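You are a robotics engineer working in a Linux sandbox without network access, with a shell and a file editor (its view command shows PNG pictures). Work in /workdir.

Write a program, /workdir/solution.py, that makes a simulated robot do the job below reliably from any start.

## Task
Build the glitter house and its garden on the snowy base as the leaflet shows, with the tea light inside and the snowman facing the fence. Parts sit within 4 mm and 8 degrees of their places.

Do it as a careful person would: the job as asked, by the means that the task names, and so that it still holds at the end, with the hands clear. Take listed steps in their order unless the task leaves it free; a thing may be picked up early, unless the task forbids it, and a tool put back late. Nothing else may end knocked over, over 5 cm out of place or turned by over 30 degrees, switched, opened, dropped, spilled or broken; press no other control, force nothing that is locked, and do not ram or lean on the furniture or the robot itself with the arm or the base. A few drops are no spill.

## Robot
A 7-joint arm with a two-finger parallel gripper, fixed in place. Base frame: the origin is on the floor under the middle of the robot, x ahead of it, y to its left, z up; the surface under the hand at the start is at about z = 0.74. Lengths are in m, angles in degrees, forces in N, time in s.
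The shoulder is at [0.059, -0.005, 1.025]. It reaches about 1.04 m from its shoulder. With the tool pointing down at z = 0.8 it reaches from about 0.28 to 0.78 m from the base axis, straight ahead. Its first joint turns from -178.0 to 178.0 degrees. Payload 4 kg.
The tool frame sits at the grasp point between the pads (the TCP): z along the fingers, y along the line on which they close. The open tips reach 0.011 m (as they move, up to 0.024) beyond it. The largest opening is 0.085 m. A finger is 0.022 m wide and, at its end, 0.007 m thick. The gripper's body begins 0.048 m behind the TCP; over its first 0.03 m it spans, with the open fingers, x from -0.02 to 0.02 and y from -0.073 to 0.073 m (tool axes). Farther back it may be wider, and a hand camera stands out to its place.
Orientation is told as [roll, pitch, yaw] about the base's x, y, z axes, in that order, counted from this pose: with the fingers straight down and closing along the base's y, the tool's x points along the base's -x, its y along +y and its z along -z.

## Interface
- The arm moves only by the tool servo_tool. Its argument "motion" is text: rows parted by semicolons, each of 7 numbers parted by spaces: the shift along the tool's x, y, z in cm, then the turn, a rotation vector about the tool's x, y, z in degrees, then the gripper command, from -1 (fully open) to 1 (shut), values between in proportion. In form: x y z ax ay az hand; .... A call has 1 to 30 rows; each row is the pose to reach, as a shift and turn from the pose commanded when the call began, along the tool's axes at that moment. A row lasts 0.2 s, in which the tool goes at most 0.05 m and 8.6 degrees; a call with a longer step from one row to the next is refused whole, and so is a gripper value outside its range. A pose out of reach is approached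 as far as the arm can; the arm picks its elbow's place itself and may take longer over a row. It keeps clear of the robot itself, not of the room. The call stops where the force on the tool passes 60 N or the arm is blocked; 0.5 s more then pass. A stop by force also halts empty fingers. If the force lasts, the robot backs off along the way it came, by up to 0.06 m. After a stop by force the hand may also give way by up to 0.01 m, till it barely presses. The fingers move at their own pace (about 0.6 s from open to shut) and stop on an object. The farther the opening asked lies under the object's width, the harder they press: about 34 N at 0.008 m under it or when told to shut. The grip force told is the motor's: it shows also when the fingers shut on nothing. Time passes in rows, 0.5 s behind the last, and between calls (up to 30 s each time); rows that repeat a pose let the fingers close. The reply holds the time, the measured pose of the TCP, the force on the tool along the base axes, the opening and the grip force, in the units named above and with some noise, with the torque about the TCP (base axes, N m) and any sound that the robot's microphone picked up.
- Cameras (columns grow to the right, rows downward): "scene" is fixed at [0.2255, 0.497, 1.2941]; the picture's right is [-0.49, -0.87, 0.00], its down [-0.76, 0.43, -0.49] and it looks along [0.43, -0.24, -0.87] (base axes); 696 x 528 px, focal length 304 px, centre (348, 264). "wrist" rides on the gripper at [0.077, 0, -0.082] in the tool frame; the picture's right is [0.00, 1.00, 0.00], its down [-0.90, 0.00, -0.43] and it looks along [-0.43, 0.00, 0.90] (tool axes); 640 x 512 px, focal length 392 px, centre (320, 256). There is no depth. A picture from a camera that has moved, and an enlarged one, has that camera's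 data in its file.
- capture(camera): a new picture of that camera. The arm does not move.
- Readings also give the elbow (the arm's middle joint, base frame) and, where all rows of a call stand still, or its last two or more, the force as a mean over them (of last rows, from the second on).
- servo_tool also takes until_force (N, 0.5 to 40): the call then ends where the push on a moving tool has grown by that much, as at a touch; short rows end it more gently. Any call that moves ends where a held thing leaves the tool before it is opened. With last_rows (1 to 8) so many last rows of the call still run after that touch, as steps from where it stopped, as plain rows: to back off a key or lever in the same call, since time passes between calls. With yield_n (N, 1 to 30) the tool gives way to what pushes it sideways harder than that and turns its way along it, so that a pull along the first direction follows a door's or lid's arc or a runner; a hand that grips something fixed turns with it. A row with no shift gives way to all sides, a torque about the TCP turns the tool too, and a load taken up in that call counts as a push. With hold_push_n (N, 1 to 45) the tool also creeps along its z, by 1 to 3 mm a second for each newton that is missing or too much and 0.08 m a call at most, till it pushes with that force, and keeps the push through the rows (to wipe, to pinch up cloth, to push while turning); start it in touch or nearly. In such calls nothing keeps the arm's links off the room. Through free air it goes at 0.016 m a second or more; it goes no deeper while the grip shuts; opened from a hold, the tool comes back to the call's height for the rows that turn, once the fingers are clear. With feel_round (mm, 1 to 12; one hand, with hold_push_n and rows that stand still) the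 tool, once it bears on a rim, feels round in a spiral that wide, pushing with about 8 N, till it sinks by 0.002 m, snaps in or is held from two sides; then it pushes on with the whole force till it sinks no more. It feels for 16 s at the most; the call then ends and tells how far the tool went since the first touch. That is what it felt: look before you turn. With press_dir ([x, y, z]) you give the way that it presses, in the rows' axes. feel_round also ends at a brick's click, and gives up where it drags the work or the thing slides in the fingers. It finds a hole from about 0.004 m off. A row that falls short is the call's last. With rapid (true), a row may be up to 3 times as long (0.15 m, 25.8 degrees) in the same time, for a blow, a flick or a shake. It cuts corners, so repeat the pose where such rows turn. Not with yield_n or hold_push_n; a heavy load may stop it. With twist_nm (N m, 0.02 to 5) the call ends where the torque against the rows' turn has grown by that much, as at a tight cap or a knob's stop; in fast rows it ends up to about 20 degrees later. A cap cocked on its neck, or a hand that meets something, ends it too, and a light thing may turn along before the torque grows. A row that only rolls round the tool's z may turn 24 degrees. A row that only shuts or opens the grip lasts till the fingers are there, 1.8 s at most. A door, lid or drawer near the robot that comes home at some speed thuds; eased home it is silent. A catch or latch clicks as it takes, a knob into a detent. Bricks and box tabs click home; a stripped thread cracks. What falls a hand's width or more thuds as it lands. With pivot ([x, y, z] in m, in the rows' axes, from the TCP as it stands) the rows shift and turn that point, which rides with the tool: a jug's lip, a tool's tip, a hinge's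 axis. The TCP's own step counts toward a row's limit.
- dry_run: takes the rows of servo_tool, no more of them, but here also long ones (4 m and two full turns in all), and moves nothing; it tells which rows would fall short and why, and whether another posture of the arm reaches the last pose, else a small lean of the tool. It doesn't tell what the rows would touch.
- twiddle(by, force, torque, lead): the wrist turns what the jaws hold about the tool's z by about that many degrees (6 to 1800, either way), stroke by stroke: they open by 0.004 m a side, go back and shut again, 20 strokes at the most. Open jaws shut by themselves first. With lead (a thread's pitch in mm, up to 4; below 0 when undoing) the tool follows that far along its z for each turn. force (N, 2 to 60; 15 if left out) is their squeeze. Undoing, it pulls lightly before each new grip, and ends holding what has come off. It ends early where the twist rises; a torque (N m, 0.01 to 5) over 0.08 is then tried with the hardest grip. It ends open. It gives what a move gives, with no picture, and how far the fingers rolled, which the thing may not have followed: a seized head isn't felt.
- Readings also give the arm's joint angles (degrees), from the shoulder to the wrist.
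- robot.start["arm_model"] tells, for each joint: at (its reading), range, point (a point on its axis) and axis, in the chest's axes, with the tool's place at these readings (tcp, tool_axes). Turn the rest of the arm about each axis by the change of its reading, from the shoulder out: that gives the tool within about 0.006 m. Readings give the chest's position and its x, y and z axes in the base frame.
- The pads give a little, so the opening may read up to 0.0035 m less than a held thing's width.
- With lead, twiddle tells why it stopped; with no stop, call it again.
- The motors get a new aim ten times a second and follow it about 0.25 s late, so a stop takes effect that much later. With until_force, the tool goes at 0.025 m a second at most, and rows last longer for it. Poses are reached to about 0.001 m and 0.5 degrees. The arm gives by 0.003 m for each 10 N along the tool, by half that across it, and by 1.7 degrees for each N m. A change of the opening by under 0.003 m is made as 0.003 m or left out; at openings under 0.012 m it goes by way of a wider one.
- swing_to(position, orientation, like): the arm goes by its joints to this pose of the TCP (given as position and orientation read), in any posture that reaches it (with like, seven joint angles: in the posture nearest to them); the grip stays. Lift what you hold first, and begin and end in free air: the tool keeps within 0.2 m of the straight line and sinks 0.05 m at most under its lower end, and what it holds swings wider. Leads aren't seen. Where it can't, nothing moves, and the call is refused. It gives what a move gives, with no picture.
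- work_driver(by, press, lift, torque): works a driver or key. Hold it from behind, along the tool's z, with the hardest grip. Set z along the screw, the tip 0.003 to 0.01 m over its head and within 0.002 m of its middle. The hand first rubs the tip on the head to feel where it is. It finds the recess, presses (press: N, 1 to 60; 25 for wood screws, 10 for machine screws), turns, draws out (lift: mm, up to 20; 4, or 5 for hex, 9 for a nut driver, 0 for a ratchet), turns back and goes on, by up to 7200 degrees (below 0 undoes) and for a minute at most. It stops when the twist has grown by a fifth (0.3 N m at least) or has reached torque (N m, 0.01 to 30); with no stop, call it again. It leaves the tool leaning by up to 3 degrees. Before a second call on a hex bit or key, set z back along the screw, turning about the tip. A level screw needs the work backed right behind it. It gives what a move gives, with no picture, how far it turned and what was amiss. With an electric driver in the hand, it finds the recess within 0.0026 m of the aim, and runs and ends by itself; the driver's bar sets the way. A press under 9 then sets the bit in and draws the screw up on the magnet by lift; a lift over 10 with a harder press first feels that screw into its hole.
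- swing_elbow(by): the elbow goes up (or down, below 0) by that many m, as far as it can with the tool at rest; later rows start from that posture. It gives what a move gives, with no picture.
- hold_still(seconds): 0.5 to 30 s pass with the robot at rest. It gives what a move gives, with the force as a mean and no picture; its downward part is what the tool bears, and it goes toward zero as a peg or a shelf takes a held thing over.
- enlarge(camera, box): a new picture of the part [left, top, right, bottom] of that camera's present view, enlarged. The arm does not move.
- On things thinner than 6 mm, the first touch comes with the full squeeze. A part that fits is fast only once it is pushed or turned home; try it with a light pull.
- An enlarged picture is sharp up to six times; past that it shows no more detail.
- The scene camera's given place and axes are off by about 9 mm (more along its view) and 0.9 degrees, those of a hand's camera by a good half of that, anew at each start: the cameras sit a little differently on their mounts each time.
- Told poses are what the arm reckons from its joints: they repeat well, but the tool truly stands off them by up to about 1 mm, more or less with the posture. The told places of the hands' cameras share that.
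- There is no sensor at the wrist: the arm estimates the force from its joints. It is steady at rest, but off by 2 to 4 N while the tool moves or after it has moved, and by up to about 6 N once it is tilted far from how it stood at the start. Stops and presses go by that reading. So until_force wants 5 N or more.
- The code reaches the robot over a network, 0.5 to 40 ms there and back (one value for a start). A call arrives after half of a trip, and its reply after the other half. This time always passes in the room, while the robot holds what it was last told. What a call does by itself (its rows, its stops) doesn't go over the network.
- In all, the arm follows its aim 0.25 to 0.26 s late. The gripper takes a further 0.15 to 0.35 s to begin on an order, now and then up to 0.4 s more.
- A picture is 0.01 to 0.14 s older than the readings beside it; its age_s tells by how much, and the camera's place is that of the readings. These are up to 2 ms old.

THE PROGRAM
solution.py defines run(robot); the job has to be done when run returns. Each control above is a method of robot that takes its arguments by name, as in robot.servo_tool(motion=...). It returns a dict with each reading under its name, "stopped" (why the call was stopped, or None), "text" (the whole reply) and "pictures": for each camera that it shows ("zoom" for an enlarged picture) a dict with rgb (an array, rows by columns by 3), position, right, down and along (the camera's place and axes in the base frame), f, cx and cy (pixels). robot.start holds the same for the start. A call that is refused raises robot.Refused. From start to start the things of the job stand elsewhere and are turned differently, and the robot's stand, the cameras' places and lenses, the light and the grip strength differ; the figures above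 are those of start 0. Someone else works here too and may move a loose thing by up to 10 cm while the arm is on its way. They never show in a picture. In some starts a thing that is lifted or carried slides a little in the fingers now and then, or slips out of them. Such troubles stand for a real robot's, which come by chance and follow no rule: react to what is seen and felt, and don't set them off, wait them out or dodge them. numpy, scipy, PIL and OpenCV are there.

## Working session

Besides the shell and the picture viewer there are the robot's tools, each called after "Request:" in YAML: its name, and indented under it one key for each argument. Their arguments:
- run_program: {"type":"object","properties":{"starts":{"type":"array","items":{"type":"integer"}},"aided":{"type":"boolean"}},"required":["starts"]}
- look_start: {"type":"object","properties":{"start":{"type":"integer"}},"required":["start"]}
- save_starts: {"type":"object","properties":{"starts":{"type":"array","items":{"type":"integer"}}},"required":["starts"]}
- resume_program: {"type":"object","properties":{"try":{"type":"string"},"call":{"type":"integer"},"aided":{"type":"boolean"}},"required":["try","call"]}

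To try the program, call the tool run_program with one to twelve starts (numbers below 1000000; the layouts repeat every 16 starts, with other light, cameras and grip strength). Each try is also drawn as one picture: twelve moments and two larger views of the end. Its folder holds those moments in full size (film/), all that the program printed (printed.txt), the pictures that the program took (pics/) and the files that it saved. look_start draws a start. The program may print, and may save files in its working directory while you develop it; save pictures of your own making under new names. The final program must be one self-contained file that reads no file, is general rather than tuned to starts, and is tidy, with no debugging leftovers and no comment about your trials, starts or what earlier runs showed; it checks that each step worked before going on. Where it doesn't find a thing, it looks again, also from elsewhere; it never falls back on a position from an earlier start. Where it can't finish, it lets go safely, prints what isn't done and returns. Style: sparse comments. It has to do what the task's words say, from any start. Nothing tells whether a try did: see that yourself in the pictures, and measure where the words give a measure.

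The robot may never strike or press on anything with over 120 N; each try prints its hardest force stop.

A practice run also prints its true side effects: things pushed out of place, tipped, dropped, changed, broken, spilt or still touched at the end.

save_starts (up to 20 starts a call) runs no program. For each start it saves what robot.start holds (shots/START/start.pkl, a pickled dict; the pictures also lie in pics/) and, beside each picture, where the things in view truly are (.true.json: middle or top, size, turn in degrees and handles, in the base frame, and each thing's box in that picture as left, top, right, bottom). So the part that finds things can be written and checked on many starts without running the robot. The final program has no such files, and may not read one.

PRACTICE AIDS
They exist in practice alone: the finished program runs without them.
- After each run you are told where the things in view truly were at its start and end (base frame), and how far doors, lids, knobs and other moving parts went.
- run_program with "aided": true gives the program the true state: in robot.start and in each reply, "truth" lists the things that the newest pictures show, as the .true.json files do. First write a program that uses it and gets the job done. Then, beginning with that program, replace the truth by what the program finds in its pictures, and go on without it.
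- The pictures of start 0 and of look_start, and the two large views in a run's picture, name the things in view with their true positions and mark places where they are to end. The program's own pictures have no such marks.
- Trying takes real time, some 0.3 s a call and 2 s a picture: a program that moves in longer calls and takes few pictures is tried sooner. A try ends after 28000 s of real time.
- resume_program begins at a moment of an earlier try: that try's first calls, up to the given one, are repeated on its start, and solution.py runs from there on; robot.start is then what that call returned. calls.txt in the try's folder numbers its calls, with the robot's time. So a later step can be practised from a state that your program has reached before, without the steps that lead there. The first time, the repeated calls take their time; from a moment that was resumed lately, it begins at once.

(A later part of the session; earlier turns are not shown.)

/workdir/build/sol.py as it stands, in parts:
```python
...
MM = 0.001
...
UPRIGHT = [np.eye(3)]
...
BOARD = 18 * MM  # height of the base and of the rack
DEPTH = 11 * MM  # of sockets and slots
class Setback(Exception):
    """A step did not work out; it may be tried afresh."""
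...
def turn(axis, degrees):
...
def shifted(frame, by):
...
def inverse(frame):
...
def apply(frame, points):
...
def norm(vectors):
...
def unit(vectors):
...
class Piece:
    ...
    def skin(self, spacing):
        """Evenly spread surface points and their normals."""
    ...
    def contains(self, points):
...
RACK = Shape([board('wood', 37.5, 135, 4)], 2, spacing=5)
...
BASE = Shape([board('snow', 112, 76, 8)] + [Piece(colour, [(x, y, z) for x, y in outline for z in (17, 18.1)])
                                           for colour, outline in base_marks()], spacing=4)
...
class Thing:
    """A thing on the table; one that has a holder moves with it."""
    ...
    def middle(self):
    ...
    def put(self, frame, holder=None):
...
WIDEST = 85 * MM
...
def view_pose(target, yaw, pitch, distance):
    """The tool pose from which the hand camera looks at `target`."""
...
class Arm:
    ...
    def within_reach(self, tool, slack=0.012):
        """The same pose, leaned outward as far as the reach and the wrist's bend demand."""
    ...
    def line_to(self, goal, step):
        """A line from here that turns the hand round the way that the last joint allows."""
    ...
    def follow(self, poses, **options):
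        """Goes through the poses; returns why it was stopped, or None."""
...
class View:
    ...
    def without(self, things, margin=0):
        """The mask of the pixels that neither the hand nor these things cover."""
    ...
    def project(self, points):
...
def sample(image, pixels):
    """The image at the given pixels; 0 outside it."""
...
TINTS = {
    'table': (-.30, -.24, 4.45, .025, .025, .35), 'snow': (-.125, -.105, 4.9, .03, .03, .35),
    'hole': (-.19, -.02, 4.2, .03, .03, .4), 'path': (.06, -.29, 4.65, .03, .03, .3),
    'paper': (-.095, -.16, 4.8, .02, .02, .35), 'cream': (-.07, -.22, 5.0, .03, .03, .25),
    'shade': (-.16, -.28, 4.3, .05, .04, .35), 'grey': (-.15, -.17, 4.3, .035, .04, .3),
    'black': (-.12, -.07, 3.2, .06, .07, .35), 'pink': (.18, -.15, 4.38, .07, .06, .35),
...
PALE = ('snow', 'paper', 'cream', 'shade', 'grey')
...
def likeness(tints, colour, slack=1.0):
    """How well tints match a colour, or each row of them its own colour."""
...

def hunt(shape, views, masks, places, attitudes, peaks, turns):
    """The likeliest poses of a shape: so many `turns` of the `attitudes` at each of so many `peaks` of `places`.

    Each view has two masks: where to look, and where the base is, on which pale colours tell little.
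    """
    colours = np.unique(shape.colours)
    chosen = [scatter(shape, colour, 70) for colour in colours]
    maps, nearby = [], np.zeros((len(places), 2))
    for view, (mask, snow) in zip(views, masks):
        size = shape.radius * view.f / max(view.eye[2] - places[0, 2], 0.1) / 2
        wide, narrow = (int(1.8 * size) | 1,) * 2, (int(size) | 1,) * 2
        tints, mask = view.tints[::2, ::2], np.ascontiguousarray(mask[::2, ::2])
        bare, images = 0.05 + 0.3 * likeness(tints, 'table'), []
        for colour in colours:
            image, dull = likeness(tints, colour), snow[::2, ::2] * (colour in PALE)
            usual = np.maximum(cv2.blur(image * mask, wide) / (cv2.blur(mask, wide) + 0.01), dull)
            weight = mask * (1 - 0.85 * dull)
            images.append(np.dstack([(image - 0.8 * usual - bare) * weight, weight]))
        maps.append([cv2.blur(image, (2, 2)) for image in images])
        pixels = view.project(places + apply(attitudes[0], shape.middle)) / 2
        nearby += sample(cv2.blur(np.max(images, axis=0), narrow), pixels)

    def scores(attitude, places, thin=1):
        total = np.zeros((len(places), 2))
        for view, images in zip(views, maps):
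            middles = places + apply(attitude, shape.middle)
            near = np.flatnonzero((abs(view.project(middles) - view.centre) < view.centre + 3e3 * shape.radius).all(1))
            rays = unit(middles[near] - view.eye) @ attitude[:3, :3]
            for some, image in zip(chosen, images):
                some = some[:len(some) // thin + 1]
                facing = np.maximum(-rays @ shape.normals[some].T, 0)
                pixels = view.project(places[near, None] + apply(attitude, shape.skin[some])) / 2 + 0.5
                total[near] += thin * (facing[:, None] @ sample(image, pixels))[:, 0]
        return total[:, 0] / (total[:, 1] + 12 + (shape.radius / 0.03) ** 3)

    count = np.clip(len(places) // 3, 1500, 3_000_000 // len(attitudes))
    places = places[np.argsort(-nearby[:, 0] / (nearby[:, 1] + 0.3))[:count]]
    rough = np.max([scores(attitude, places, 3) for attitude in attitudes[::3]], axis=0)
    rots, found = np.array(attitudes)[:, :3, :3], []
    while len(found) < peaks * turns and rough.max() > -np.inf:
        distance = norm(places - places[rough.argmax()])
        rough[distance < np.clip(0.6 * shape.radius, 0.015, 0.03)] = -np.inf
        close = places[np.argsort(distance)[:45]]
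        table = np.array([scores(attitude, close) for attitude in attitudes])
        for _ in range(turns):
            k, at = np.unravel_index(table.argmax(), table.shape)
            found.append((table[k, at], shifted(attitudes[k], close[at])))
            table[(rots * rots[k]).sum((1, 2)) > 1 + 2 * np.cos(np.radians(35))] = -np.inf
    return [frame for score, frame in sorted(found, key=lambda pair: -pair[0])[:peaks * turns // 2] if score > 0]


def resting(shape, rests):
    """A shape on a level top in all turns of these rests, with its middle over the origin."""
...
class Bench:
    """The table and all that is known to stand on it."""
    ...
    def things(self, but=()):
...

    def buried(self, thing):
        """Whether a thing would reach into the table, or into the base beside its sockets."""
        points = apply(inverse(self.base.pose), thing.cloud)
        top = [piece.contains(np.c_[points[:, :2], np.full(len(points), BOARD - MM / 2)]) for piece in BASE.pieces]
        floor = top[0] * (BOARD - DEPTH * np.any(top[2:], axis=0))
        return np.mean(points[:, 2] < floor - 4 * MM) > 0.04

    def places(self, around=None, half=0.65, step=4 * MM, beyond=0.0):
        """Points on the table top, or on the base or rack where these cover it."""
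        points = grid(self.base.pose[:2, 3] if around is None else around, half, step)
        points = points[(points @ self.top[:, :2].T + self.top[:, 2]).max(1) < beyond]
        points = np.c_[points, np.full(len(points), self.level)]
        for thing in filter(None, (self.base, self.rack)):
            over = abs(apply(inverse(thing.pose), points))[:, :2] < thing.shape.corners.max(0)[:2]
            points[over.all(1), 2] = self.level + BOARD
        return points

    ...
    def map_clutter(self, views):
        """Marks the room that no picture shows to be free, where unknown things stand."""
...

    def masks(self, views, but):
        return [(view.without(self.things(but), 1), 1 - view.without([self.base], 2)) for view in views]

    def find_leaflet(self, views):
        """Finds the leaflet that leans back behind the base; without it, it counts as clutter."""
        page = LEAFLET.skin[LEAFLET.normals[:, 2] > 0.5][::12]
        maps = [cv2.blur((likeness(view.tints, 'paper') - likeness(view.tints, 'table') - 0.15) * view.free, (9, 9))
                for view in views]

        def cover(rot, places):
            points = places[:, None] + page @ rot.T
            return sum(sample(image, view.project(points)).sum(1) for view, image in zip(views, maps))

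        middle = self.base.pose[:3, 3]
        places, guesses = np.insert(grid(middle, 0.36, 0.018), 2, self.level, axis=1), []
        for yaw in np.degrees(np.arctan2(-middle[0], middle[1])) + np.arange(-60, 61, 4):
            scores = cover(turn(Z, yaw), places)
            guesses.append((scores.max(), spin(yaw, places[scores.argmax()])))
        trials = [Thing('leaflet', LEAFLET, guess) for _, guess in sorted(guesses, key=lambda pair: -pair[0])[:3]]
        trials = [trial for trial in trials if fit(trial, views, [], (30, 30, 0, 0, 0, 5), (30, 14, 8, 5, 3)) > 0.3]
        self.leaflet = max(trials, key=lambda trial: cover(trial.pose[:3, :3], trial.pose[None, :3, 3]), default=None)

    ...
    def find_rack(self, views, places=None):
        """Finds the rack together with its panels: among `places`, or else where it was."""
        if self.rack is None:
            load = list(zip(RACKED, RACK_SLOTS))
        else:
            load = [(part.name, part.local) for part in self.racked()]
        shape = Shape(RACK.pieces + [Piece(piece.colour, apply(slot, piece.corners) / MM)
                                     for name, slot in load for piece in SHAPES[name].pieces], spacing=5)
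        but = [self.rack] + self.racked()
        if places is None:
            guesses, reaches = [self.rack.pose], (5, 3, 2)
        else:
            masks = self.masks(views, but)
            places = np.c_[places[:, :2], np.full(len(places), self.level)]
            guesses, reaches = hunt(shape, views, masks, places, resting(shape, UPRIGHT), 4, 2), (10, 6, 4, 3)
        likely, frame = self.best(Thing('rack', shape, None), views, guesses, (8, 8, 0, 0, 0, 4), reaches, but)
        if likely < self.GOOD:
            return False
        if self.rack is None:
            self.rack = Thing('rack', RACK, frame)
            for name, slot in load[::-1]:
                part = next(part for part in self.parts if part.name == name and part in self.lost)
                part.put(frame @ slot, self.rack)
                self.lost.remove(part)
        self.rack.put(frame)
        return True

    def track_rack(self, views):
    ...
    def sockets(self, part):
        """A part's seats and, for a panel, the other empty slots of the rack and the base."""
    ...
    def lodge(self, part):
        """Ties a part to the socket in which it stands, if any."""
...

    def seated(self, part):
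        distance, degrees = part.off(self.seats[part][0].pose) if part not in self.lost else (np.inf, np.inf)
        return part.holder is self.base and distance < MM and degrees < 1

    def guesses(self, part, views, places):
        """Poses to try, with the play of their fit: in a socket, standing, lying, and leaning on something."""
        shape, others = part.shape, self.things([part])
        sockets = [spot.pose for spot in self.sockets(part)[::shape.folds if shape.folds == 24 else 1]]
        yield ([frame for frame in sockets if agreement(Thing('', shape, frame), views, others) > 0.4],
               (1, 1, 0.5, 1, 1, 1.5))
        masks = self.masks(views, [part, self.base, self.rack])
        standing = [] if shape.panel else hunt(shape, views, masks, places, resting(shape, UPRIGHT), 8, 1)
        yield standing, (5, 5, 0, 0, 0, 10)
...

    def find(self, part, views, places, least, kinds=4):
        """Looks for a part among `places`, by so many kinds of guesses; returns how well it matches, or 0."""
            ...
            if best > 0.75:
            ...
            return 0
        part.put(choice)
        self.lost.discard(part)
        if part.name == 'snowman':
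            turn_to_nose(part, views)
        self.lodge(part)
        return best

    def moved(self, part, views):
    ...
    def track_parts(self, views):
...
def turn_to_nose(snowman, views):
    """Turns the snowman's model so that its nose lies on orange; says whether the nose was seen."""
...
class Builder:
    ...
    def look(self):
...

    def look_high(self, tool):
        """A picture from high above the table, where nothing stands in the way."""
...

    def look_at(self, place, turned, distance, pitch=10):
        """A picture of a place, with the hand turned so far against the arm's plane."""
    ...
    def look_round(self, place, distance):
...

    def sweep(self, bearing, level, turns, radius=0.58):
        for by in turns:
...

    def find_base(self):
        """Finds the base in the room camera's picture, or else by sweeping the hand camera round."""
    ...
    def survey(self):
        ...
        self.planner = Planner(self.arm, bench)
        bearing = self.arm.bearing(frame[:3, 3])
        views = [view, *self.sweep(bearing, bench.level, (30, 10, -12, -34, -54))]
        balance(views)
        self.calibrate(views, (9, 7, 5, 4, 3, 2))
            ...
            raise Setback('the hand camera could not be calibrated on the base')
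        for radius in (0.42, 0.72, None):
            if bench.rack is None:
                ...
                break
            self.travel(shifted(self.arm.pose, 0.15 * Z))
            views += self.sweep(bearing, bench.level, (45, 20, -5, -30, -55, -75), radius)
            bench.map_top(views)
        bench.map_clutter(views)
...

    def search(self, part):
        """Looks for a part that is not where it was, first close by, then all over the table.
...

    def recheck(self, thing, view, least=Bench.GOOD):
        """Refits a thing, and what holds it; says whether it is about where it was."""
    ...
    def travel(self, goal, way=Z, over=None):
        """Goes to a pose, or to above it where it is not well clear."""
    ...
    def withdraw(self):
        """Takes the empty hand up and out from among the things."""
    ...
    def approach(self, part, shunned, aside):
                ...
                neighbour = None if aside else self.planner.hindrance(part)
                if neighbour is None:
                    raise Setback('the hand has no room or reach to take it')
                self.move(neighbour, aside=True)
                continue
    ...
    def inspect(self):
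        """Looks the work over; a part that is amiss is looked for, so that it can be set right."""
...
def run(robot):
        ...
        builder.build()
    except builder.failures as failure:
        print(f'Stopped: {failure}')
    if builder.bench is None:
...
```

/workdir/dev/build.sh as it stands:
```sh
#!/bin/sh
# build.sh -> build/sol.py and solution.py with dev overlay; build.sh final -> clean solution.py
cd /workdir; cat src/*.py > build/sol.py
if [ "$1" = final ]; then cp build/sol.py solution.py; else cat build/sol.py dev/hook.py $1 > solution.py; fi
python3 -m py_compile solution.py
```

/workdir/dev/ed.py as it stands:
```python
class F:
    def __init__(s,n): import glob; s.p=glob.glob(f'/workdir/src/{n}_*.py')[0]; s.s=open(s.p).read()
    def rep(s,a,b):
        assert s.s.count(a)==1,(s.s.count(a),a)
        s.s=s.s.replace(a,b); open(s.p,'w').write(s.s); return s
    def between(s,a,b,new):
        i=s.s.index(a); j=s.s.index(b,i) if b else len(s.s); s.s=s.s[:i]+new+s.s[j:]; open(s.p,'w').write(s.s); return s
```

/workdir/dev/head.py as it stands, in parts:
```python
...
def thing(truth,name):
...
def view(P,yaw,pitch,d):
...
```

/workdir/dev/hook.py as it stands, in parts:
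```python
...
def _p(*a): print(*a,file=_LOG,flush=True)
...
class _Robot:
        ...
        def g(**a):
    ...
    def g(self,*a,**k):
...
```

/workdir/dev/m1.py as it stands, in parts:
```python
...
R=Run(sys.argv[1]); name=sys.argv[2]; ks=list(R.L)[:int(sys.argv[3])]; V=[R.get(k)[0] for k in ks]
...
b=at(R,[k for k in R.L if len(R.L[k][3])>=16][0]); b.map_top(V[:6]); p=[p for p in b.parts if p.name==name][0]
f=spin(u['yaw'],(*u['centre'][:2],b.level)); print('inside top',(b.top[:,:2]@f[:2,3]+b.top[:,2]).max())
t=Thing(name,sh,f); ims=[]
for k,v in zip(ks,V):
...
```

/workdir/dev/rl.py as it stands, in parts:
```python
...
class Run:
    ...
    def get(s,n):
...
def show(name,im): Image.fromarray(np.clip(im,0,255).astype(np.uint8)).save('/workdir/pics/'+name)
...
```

View /workdir/pics/a.png

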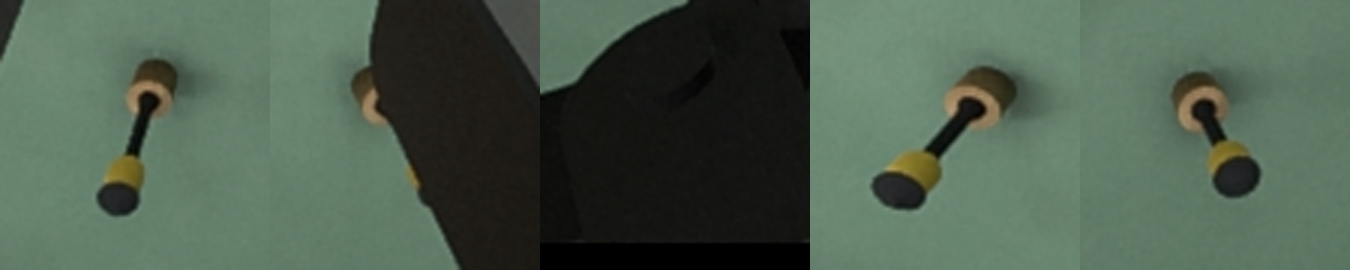

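```bash
cd /workdir/dev; cat > m2.py <<'EOF'
exec(open('m1.py').read().split("t=Thing(name")[0])
import sol,inspect
src=inspect.getsource(sol.hunt).replace("    count = np.clip","    DBG.update(locals()); DBG['all']=places\n    count = np.clip").replace("    return [frame for","    DBG.update(found=found,kept=places)\n    return [frame for")
DBG={}; sol.DBG=DBG; exec(src,sol.__dict__)
for n in (9,len(V)):
    sol.hunt(sh,V[:n],b.masks(V[:n],[p,b.base,b.rack]),b.places(),resting(sh,UPRIGHT),8,1)
    A=DBG['all']; i=norm(A[:,:2]-f[:2,3]).argmin(); nb=DBG['nearby']; s=nb[:,0]/(nb[:,1]+.3)
    print(n,'prefilter rank',(s>s[i]).sum(),'of',len(A),'val %.3f'%s[i],'true score %.3f'%DBG['scores'](DBG['attitudes'][0],A[norm(A[:,:2]-f[:2,3])<.006]).max(),'rough %.3f'%DBG['scores'](DBG['attitudes'][0],A[norm(A[:,:2]-f[:2,3])<.006],3).max())
    print([('%.2f'%a,(apply(inverse(b.rack.pose),g[:3,3])*1000).round().tolist()) for a,g in DBG['found']])
v=R.get(42)[0]; c=v.project(Thing('',sh,f).middle).astype(int)
for col in np.unique(sh.colours):
    pts=apply(f,sh.skin[sh.colours==col]); nn=sh.normals[sh.colours==col]; vis=(unit(pts-v.eye)*nn).sum(1)<-.3; T=sample(v.tints,v.project(pts[vis])); print(col,np.percentile(T[:,:3],[20,50,80],axis=0).round(2).tolist(),'like %.2f'%likeness(T,col).mean(),TINTS[col])
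EOF
python3 m2.py 028_start253 'lamp post' 21
```

```text
inside top -0.19053281473840578
9 prefilter rank 17189 of 33911 val -0.075 true score 0.166 rough 0.206
[('0.26', [33.0, 104.0, 18.0]), ('0.21', [644.0, -74.0, 0.0]), ('0.18', [743.0, -73.0, 0.0]), ('0.23', [31.0, 61.0, 18.0]), ('0.26', [33.0, 104.0, 18.0]), ('0.18', [743.0, -73.0, 0.0]), ('0.18', [-17.0, 62.0, 18.0]), ('0.15', [-18.0, 108.0, 18.0])]
21 prefilter rank 12601 of 33911 val -0.010 true score 0.239 rough 0.287
[('0.27', [27.0, 109.0, 18.0]), ('0.25', [26.0, 61.0, 18.0]), ('0.22', [26.0, -126.0, 18.0]), ('0.18', [-18.0, 108.0, 18.0]), ('0.21', [-17.0, 62.0, 18.0]), ('0.19', [832.0, 68.0, 0.0]), ('0.17', [743.0, -73.0, 0.0]), ('0.18', [27.0, 16.0, 18.0])]
black [[-0.27, -0.54, 3.38], [-0.13, -0.22, 3.66], [0.02, -0.15, 4.05]] like 0.42 (-0.12, -0.07, 3.2, 0.06, 0.07, 0.35)
wood [[-0.04, -0.37, 3.52], [0.03, -0.34, 4.37], [0.07, -0.28, 4.59]] like 0.63 (0.07, -0.42, 4.3, 0.05, 0.045, 0.4)
yellow [[-0.24, -0.19, 3.48], [-0.17, -0.12, 3.55], [-0.14, -0.08, 3.62]] like 0.10 (0.08, -0.82, 4.3, 0.07, 0.2, 0.3)
```

```bash
cd /workdir
grep -h 'search #' runs/02[0-8]*/dev.txt | python3 -c "
import sys,re,numpy as np
T=[];F=[]
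for l in sys.stdin:
    m=re.search(r'q ([\d.]+) at \[.*?\] \[(.*?)\]',l)
    if m: (T if np.linalg.norm([float(x) for x in m[2].split()])<6 else F).append(float(m[1]))
print(len(T),sorted(T)[:30]); print(sorted(F))"; cat dev/s5.py; cat dev/f2.py
```

```text
185 [0.28, 0.36, 0.42, 0.44, 0.48, 0.48, 0.49, 0.5, 0.5, 0.53, 0.54, 0.56, 0.57, 0.58, 0.58, 0.59, 0.59, 0.6, 0.6, 0.61, 0.61, 0.62, 0.62, 0.63, 0.63, 0.63, 0.63, 0.64, 0.65, 0.65]
[0.29, 0.31, 0.33, 0.41, 0.42, 0.47, 0.62]
from i2 import *
import glob
for d in sorted(glob.glob('/workdir/runs/0'+sys.argv[1]+'*/views.pkl')):
    run=d.split('/')[-2]; R=Run(run); V=[R.get(k)[0] for k in list(R.L)[:9]]; n=[k for k,l in R.L.items() if len(l[3])==17][0]; D=dict(R.L[n][3])
    T={}
    for k in list(R.L)[:9]:
        for u in R.L[k][4]: T[NAMES.get(u['name'],u['name'])]=u
    b=Bench(D['base']); b.leaflet=Thing('leaflet',LEAFLET,D['leaflet']); b.map_top(V[:6]); b.track_rack(V); o=f'{run[-8:]} rack {b.rack and norm(b.rack.pose[:3,3]-D["rack"][:3,3])*1000:.0f}'
    for p in sorted(b.lost,key=lambda p:(-p.shape.radius,p.name)):
        q=b.find(p,V,b.places(),least=.28,kinds=2); o+=f' {p.name[:3]} {q:.2f}/{norm((p.middle-T[p.name]["centre"])[:2])*1000 if q else -1:.0f}'
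    print(o,flush=True)
from i2 import *
# f2.py names : redo the first wide find of each search, for these parts
import glob
for d in sorted(glob.glob('/workdir/runs/*/finds.pkl')):
    run=d.split('/')[-2]; R=None; seen=[]
    for i,ks,c,n,o,fr in pickle.load(open(d,'rb')):
        name=STEPS[i][0]
        if not any(name.startswith(x) for x in sys.argv[1:]) or len(ks)!=3 or n<2000: continue
        if R is None: R=Run(run); top=scene(run,int(run.split('start')[1])%16)[1].top
        u=[u for u in R.get(ks[-1])[2] if NAMES.get(u['name'],u['name'])==name]
        if not u: continue
        key=(i,tuple(np.round(min(u,key=lambda u:norm(u['centre']-c))['centre'],2)))
        if key in seen: continue
        seen.append(key); V=[R.get(k)[0] for k in ks]; b=at(R,ks[-1]); b.top=top; p=b.parts[i]
        if p not in b.lost: p=next(x for x in b.parts if x.name==name and x in b.lost)
        t=time.process_time(); places=b.places(c,.16)
        q=b.find(p,V,places,.45,kinds=3) or b.find(p,V,places,.04)
        if q: u=min(u,key=lambda u:norm(u['centre']-p.middle)); print(run[-8:],ks[-1],name,'%.2f'%q,'err %.0f'%(norm(apply(p.pose,p.shape.middle*Z)-u['centre'])*1000),'tilt %.0f/%s'%(p.tilt,u['tilt']),'z',u['centre'][2],'%.0fs'%(time.process_time()-t),flush=True)
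        else: print(run[-8:],ks[-1],name,'none',[(x['tilt'],x['centre'][2]) for x in u],flush=True)
```

```bash
cd /workdir; rm -rf dev/src_e; cp -r src dev/src_e; cd dev; python3 - <<'EOF'
from ed import F
d=F('d')
d.rep("""    Each view has two masks: where to look, and where the base is, on which pale colours tell little.
""","""    Each view has a mask of where to look and, for some colours, one of where a board looks much the same.
""").rep("for view, (mask, snow) in zip(views, masks):","for view, (mask, boards) in zip(views, masks):"
).rep("image, dull = likeness(tints, colour), snow[::2, ::2] * (colour in PALE)","image, dull = likeness(tints, colour), boards[colour][::2, ::2] if colour in boards else 0"
).rep("nearby += sample(cv2.blur(np.max(images, axis=0), narrow), pixels)","nearby += sample(cv2.blur(np.max(images, axis=0, initial=0), narrow), pixels)")
e=F('e')
e.between("    def buried(self, thing):","    def places(self",'''    def buried(self, thing):
        """Whether a thing would reach into the table, or into a board beside its sockets."""
        points = apply(inverse(self.base.pose), thing.cloud)
        top = [piece.contains(np.c_[points[:, :2], np.full(len(points), BOARD - MM / 2)]) for piece in BASE.pieces]
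        floor = top[0] * (BOARD - DEPTH * np.any(top[2:], axis=0))
        if self.rack is not None and thing.name != 'rack':
            floor += RACK.pieces[0].contains(apply(inverse(self.rack.pose), thing.cloud)) * (BOARD - DEPTH * thing.shape.panel)
        return np.mean(points[:, 2] < floor - 4 * MM) > 0.04

''')
e.rep("""            floor += RACK.pieces[0].contains(apply(inverse(self.rack.pose), thing.cloud)) * (BOARD - DEPTH * thing.shape.panel)
""","""            in_rack = RACK.pieces[0].contains(apply(inverse(self.rack.pose), thing.cloud))
            floor += in_rack * (BOARD - DEPTH * thing.shape.panel)
""")
e.between("    def masks(self, views, but):","    def find_leaflet",'''    def masks(self, views, but, boards=()):
        """For each view: what is not covered by known things, and where the colours of these boards show."""
        return [(view.without(self.things([*but, *boards]), 1),
                 {colour: 1 - view.without([board], 2) for board in filter(None, boards)
                  for colour in (PALE if board is self.base else ['wood'])}) for view in views]

''')
e.rep("masks = self.masks(views, [part, self.base, self.rack])","masks = self.masks(views, [part], [self.base, self.rack])").rep("resting(shape, UPRIGHT), 8, 1)","resting(shape, UPRIGHT), 14, 1)")
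g=F('g')
g.between("    def look_high(self, tool):","    def look_at(self",'''    def look_high(self, place):
        """A picture from high above the table, where nothing stands in the way."""
        tool = view_pose(place, self.arm.bearing(place) - 15, 10, 0.42)
        self.arm.follow([self.arm.within_reach(p) for p in self.arm.line_to(tool, 0.04)])
        return self.look()

''')
g.between("    def sweep(self, bearing","    def find_base",'''    def arc(self, radius, turns):
        """Places on the table, so far from the robot and so many degrees round from the base."""
        centre, bearing = np.r_[self.arm.shoulder[:2], self.bench.level], self.arm.bearing(self.bench.base.middle)
        return [centre + turn(Z, bearing + by) @ X * radius for by in turns]

    def sweep(self, radius):
        views = []
        for place in self.arc(radius, (45, 20, -5, -30, -55, -75)):
            with suppress(Setback):
                views.append(self.look_at(place, -15, 0.42))
        return views

''')
g.rep("""        bearing = self.arm.bearing(frame[:3, 3])
        views = [view, *self.sweep(bearing, bench.level, (30, 10, -12, -34, -54))]
""","""        views = [view] + [self.look_high(place) for place in self.arc(0.58, (30, 10, -12, -34, -54))]
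""").rep("for radius in (0.42, 0.72, None):","for radius in (0.72, 0.42, None):").rep("""            self.travel(shifted(self.arm.pose, 0.15 * Z))
            views += self.sweep(bearing, bench.level, (45, 20, -5, -30, -55, -75), radius)
""","""            views += self.sweep(radius)
""")
g.between("    def search(self, part):","    def recheck(self, thing",'''    def sightings(self, part):
        """Looks closely at each place where a part may be: first near where it was, then all over the table."""
        bench = self.bench
        around = np.r_[(bench.base if part.local is None else part).middle[:2], bench.level]
        for everywhere in (False, True):
            bench.lost.add(part)
            views = self.sweep(0.7) + self.sweep(0.45) if everywhere else self.look_round(around, 0.3)
            if part.shape.panel:
                bench.track_rack(views)
            places = bench.places(step=5 * MM) if everywhere else bench.places(around, 0.16)
            for _ in range(2):
                if not (bench.find(part, views, places, 0.45, kinds=3) or bench.find(part, views, places, 0.04)):
                    break
                place = part.middle
                close = self.look_round(place, 0.19)
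                yield bench.find(part, close, bench.places(place, 0.035), least=0.25), close + views
                bench.lost.add(part)
                places = places[norm((places - place)[:, :2]) > 0.04]

    def search(self, part):
        """Finds a part that is not where it was, and any that it has knocked aside; returns how well it matches."""
        bench, best = self.bench, (0, None, None)
        self.withdraw()
        self.arm.asked = WIDEST
        for likely, views in self.sightings(part):
            if likely > best[0]:
                best = likely, part.pose, views
            if likely > 0.52:
                break
        likely, frame, views = best
        if frame is None:
            raise Setback('it was not found')
        bench.enter(part, frame)
        bench.track_parts(views)
        return likely

''')
g.rep("""                if neighbour is None:
                    raise""","""                if neighbour is None:
                    bench.lost.add(part)
                    raise""")
e.rep("""    def seated(self, part):""","""    def enter(self, part, frame):
        part.put(frame)
        self.lost.discard(part)
        self.lodge(part)

    def seated(self, part):""").rep("""        part.put(choice)
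        self.lost.discard(part)
        if part.name == 'snowman':
            turn_to_nose(part, views)
        self.lodge(part)
        return best
""","""        part.put(choice)
        if part.name == 'snowman':
            turn_to_nose(part, views)
        self.enter(part, part.pose)
        return best
""")
EOF
cd ..; dev/build.sh; cd dev; sed -i 's/\[p,b.base,b.rack\])/[p],[b.base,b.rack])/; s/UPRIGHT),8,1/UPRIGHT),14,1/' m1.py m2.py; python3 m2.py 028_start253 'lamp post' 21 | head -5 | cut -c1-400;  python3 m1.py 028_start253 'lamp post' 21 | tail -2; (timeout 500 python3 s5.py 28 > /tmp/a.txt & timeout 500 python3 s5.py 27 > /tmp/b.txt; wait); cat /tmp/a.txt /tmp/b.txt
```

```text
inside top -0.19053281473840578
9 prefilter rank 5543 of 33911 val 0.113 true score 0.167 rough 0.206
[('0.21', [644.0, -74.0, 0.0]), ('0.18', [743.0, -73.0, 0.0]), ('0.17', [521.0, 245.0, 0.0]), ('0.17', [732.0, -74.0, 0.0]), ('0.16', [832.0, 68.0, 0.0]), ('0.15', [923.0, 71.0, 0.0]), ('0.14', [737.0, 119.0, 0.0]), ('0.16', [659.0, -76.0, 0.0]), ('0.15', [739.0, 62.0, 0.0]), ('0.14', [664.0, 105.0, 0.0]), ('0.15', [643.0, -23.0, 0.0]), ('0.14', [643.0, 59.0, 0.0]), ('0.13', [635.0, 110.0, 0.0]), 
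21 prefilter rank 4085 of 33911 val 0.184 true score 0.240 rough 0.287
[('0.24', [521.0, 245.0, 0.0]), ('0.19', [832.0, 68.0, 0.0]), ('0.17', [743.0, -73.0, 0.0]), ('0.19', [923.0, 71.0, 0.0]), ('0.20', [644.0, -74.0, 0.0]), ('0.15', [829.0, 170.0, 0.0]), ('0.18', [643.0, -29.0, 0.0]), ('0.16', [738.0, -74.0, 0.0]), ('0.17', [840.0, 71.0, 0.0]), ('0.17', [914.0, 74.0, 0.0]), ('0.16', [827.0, 144.0, 0.0]), ('0.16', [829.0, 77.0, 0.0]), ('0.14', [640.0, 56.0, 0.0]), ('
9 [(340, np.float64(0.11)), (387, np.float64(0.09)), (381, np.float64(0.09)), (3, np.float64(0.59)), (357, np.float64(0.06)), (347, np.float64(0.08)), (438, np.float64(0.1))] true start 0.60
21 [(3, np.float64(0.68)), (340, np.float64(0.11)), (357, np.float64(0.08)), (438, np.float64(0.08)), (297, np.float64(0.06)), (429, np.float64(0.07)), (363, np.float64(0.05))] true start 0.68
start246 rack 0 roo 0.86/1 gre 0.91/1 gol 0.89/0 lam 0.77/0 sno 0.66/1 blu 0.87/1 tea 0.86/1 pre 0.66/1
start247 rack 0 roo 0.79/1 gre 0.87/1 gol 0.90/1 lam 0.70/1 sno 0.69/1 blu 0.80/1 tea 0.87/1 pre 0.64/1
start248 rack 0 roo 0.88/0 gre 0.91/1 gol 0.89/1 lam 0.68/0 sno 0.65/1 blu 0.86/1 tea 0.87/1 pre 0.66/1
start249 rack 0 roo 0.85/1 gre 0.89/0 gol 0.89/1 lam 0.69/0 sno 0.66/1 blu 0.83/0 tea 0.87/0 pre 0.65/0
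start250 rack 0 roo 0.87/2 gre 0.93/1 gol 0.90/1 lam 0.75/0 sno 0.71/2 blu 0.88/1 tea 0.91/1 pre 0.71/1
start251 rack 0 roo 0.88/2 gre 0.90/1 gol 0.90/1 lam 0.76/1 sno 0.66/0 blu 0.83/1 tea 0.91/1 pre 0.69/1
start252 rack 0 roo 0.88/1 gre 0.90/1 gol 0.83/1 lam 0.62/1 sno 0.66/1 blu 0.87/1 tea 0.88/2 pre 0.66/1
start253 rack 1 roo 0.88/1 gre 0.91/0 gol 0.91/1 lam 0.58/1 sno 0.62/1 blu 0.85/0 tea 0.91/1 pre 0.67/0
start240 rack 0 roo 0.83/0 gre 0.88/0 gol 0.90/0 lam 0.68/0 sno 0.65/1 blu 0.88/1 tea 0.83/0 pre 0.64/0
start241 rack 0 roo 0.88/1 gre 0.86/1 gol 0.88/1 lam 0.68/1 sno 0.71/1 blu 0.88/0 tea 0.91/1 pre 0.66/1
start242 rack 0 roo 0.85/2 gre 0.89/1 gol 0.93/1 lam 0.72/1 sno 0.69/2 blu 0.87/2 tea 0.89/2 pre 0.75/2
start243 rack 0 roo 0.88/0 gre 0.90/1 gol 0.88/0 lam 0.72/0 sno 0.70/1 blu 0.86/0 tea 0.92/0 pre 0.52/1
start244 rack 0 roo 0.87/2 gre 0.91/1 gol 0.90/2 lam 0.74/1 sno 0.67/2 blu 0.90/1 tea 0.87/2 pre 0.68/2
start245 rack 0 roo 0.79/2 gre 0.87/2 gol 0.83/0 lam 0.63/2 sno 0.69/1 blu 0.72/2 tea 0.79/1 pre 0.60/2
```

```bash
cd /workdir/dev; python3 - <<'EOF'
from ed import F
g=F('g')
g.rep("""        around = np.r_[(bench.base if part.local is None else part).middle[:2], bench.level]
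        for everywhere in (False, True):
            bench.lost.add(part)
            views = self.sweep(0.7) + self.sweep(0.45) if everywhere else self.look_round(around, 0.3)
            if part.shape.panel:
                bench.track_rack(views)
            places = bench.places(step=5 * MM) if everywhere else bench.places(around, 0.16)
""","""        for around in [None] if part.local is None else [np.r_[part.middle[:2], bench.level], None]:
            bench.lost.add(part)
            if around is None:
                views, places = self.sweep(0.7) + self.sweep(0.45), bench.places(step=5 * MM)
            else:
                views, places = self.look_round(around, 0.3), bench.places(around, 0.16)
            if part.shape.panel:
                bench.track_rack(views)
""").rep("""        bench, best = self.bench, (0, None, None)
""","""        bench, best, unseen = self.bench, (0, None, None), part.local is None
""").rep("""        bench.track_parts(views)
        return likely
""","""        bench.track_parts(views)
        if unseen:
            bench.map_clutter(views)
        return likely
""").rep("""    except builder.failures as failure:
        print(f'Stopped""","""    except Exception as failure:
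        print(f'Stopped""")
g.rep("""                views, places = self.sweep(0.7) + self.sweep(0.45), bench.places(step=5 * MM)
            else:
                views, places = self.look_round(around, 0.3), bench.places(around, 0.16)
            if part.shape.panel:
                bench.track_rack(views)
""","""                views = self.sweep(0.7) + self.sweep(0.45)
            else:
                views = self.look_round(around, 0.3)
            if part.shape.panel:
                bench.track_rack(views)
            places = bench.places(step=5 * MM) if around is None else bench.places(around, 0.16)
""")
e=F('e')
e.rep("""                part = next(part for part in self.parts if part.name == name and part in self.lost)
                part.put(frame @ slot, self.rack)
                self.lost.remove(part)
""","""                for part in [part for part in self.parts if part.name == name and part in self.lost][:1]:
                    part.put(frame @ slot, self.rack)
                    self.lost.remove(part)
""")
EOF
cd ..; cat > dev/blind.py <<'EOF'

# the survey overlooks one part (or the rack), so that it has to be searched for later
_find2=Bench.find; _rack2=Bench.track_rack; _surv2=Builder.survey; _BL=[None]
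Bench.find=lambda s,part,*a,**k: 0 if part.name==_BL[0] else _find2(s,part,*a,**k)
Bench.track_rack=lambda s,*a: False if _BL[0]=='rack' else _rack2(s,*a)
def _blind(s):
    x=s.robot.start['truth']; k=int(abs(s.robot.start['pictures']['scene']['f'])*1000)%5
    _BL[0]=['lamp post','rack','snowman','present','tea light'][k]; _p('BLIND',_BL[0]); _surv2(s); _BL[0]=None
Builder.survey=_blind
EOF
dev/build.sh dev/blind.py; cd dev; (timeout 570 python3 s5.py '2[0-2]' > /tmp/a.txt & timeout 570 python3 s5.py '2[3-5]' > /tmp/b.txt; wait); cat /tmp/a.txt /tmp/b.txt | awk '{bad=0; for(i=5;i<=NF;i+=2){split($i,a,"/"); if(a[1]<0.5||a[2]>4)bad=1} if(bad||$3>3)print; n++} END{print n" surveys"}'
```

```text
start211 rack 0 roo 0.89/2 gre 0.91/1 gol 0.90/2 lam 0.75/2 sno 0.73/2 blu 0.88/2 tea 0.91/1 pre 0.00/-1
start227 rack 0 roo 0.87/2 gre 0.89/2 gol 0.87/2 lam 0.72/2 sno 0.69/3 blu 0.88/2 tea 0.90/2 pre 0.49/2
start227 rack 0 roo 0.86/2 gre 0.88/2 gol 0.86/2 lam 0.72/2 sno 0.70/3 blu 0.87/2 tea 0.90/2 pre 0.47/2
28 surveys
```

```bash
cd /workdir && ls && cat dev/build.sh && cat dev/blind.py && wc -l src/* solution.py
```

```text
__pycache__
build
dev
pics
runs
shots
solution.py
src
start0
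#!/bin/sh
# build.sh -> build/sol.py and solution.py with dev overlay; build.sh final -> clean solution.py
cd /workdir; cat src/*.py > build/sol.py
if [ "$1" = final ]; then cp build/sol.py solution.py; else cat build/sol.py dev/hook.py $1 > solution.py; fi
python3 -m py_compile solution.py

# the survey overlooks one part (or the rack), so that it has to be searched for later
_find2=Bench.find; _rack2=Bench.track_rack; _surv2=Builder.survey; _BL=[None]
Bench.find=lambda s,part,*a,**k: 0 if part.name==_BL[0] else _find2(s,part,*a,**k)
Bench.track_rack=lambda s,*a: False if _BL[0]=='rack' else _rack2(s,*a)
def _blind(s):
    x=s.robot.start['truth']; k=int(abs(s.robot.start['pictures']['scene']['f'])*1000)%5
    _BL[0]=['lamp post','rack','snowman','present','tea light'][k]; _p('BLIND',_BL[0]); _surv2(s); _BL[0]=None
Builder.survey=_blind
   419 src/a_kit.py
   220 src/b_arm.py
   181 src/c_eyes.py
   258 src/d_match.py
   298 src/e_bench.py
   159 src/f_plan.py
   571 src/g_job.py
  2210 solution.py
  4316 total
```

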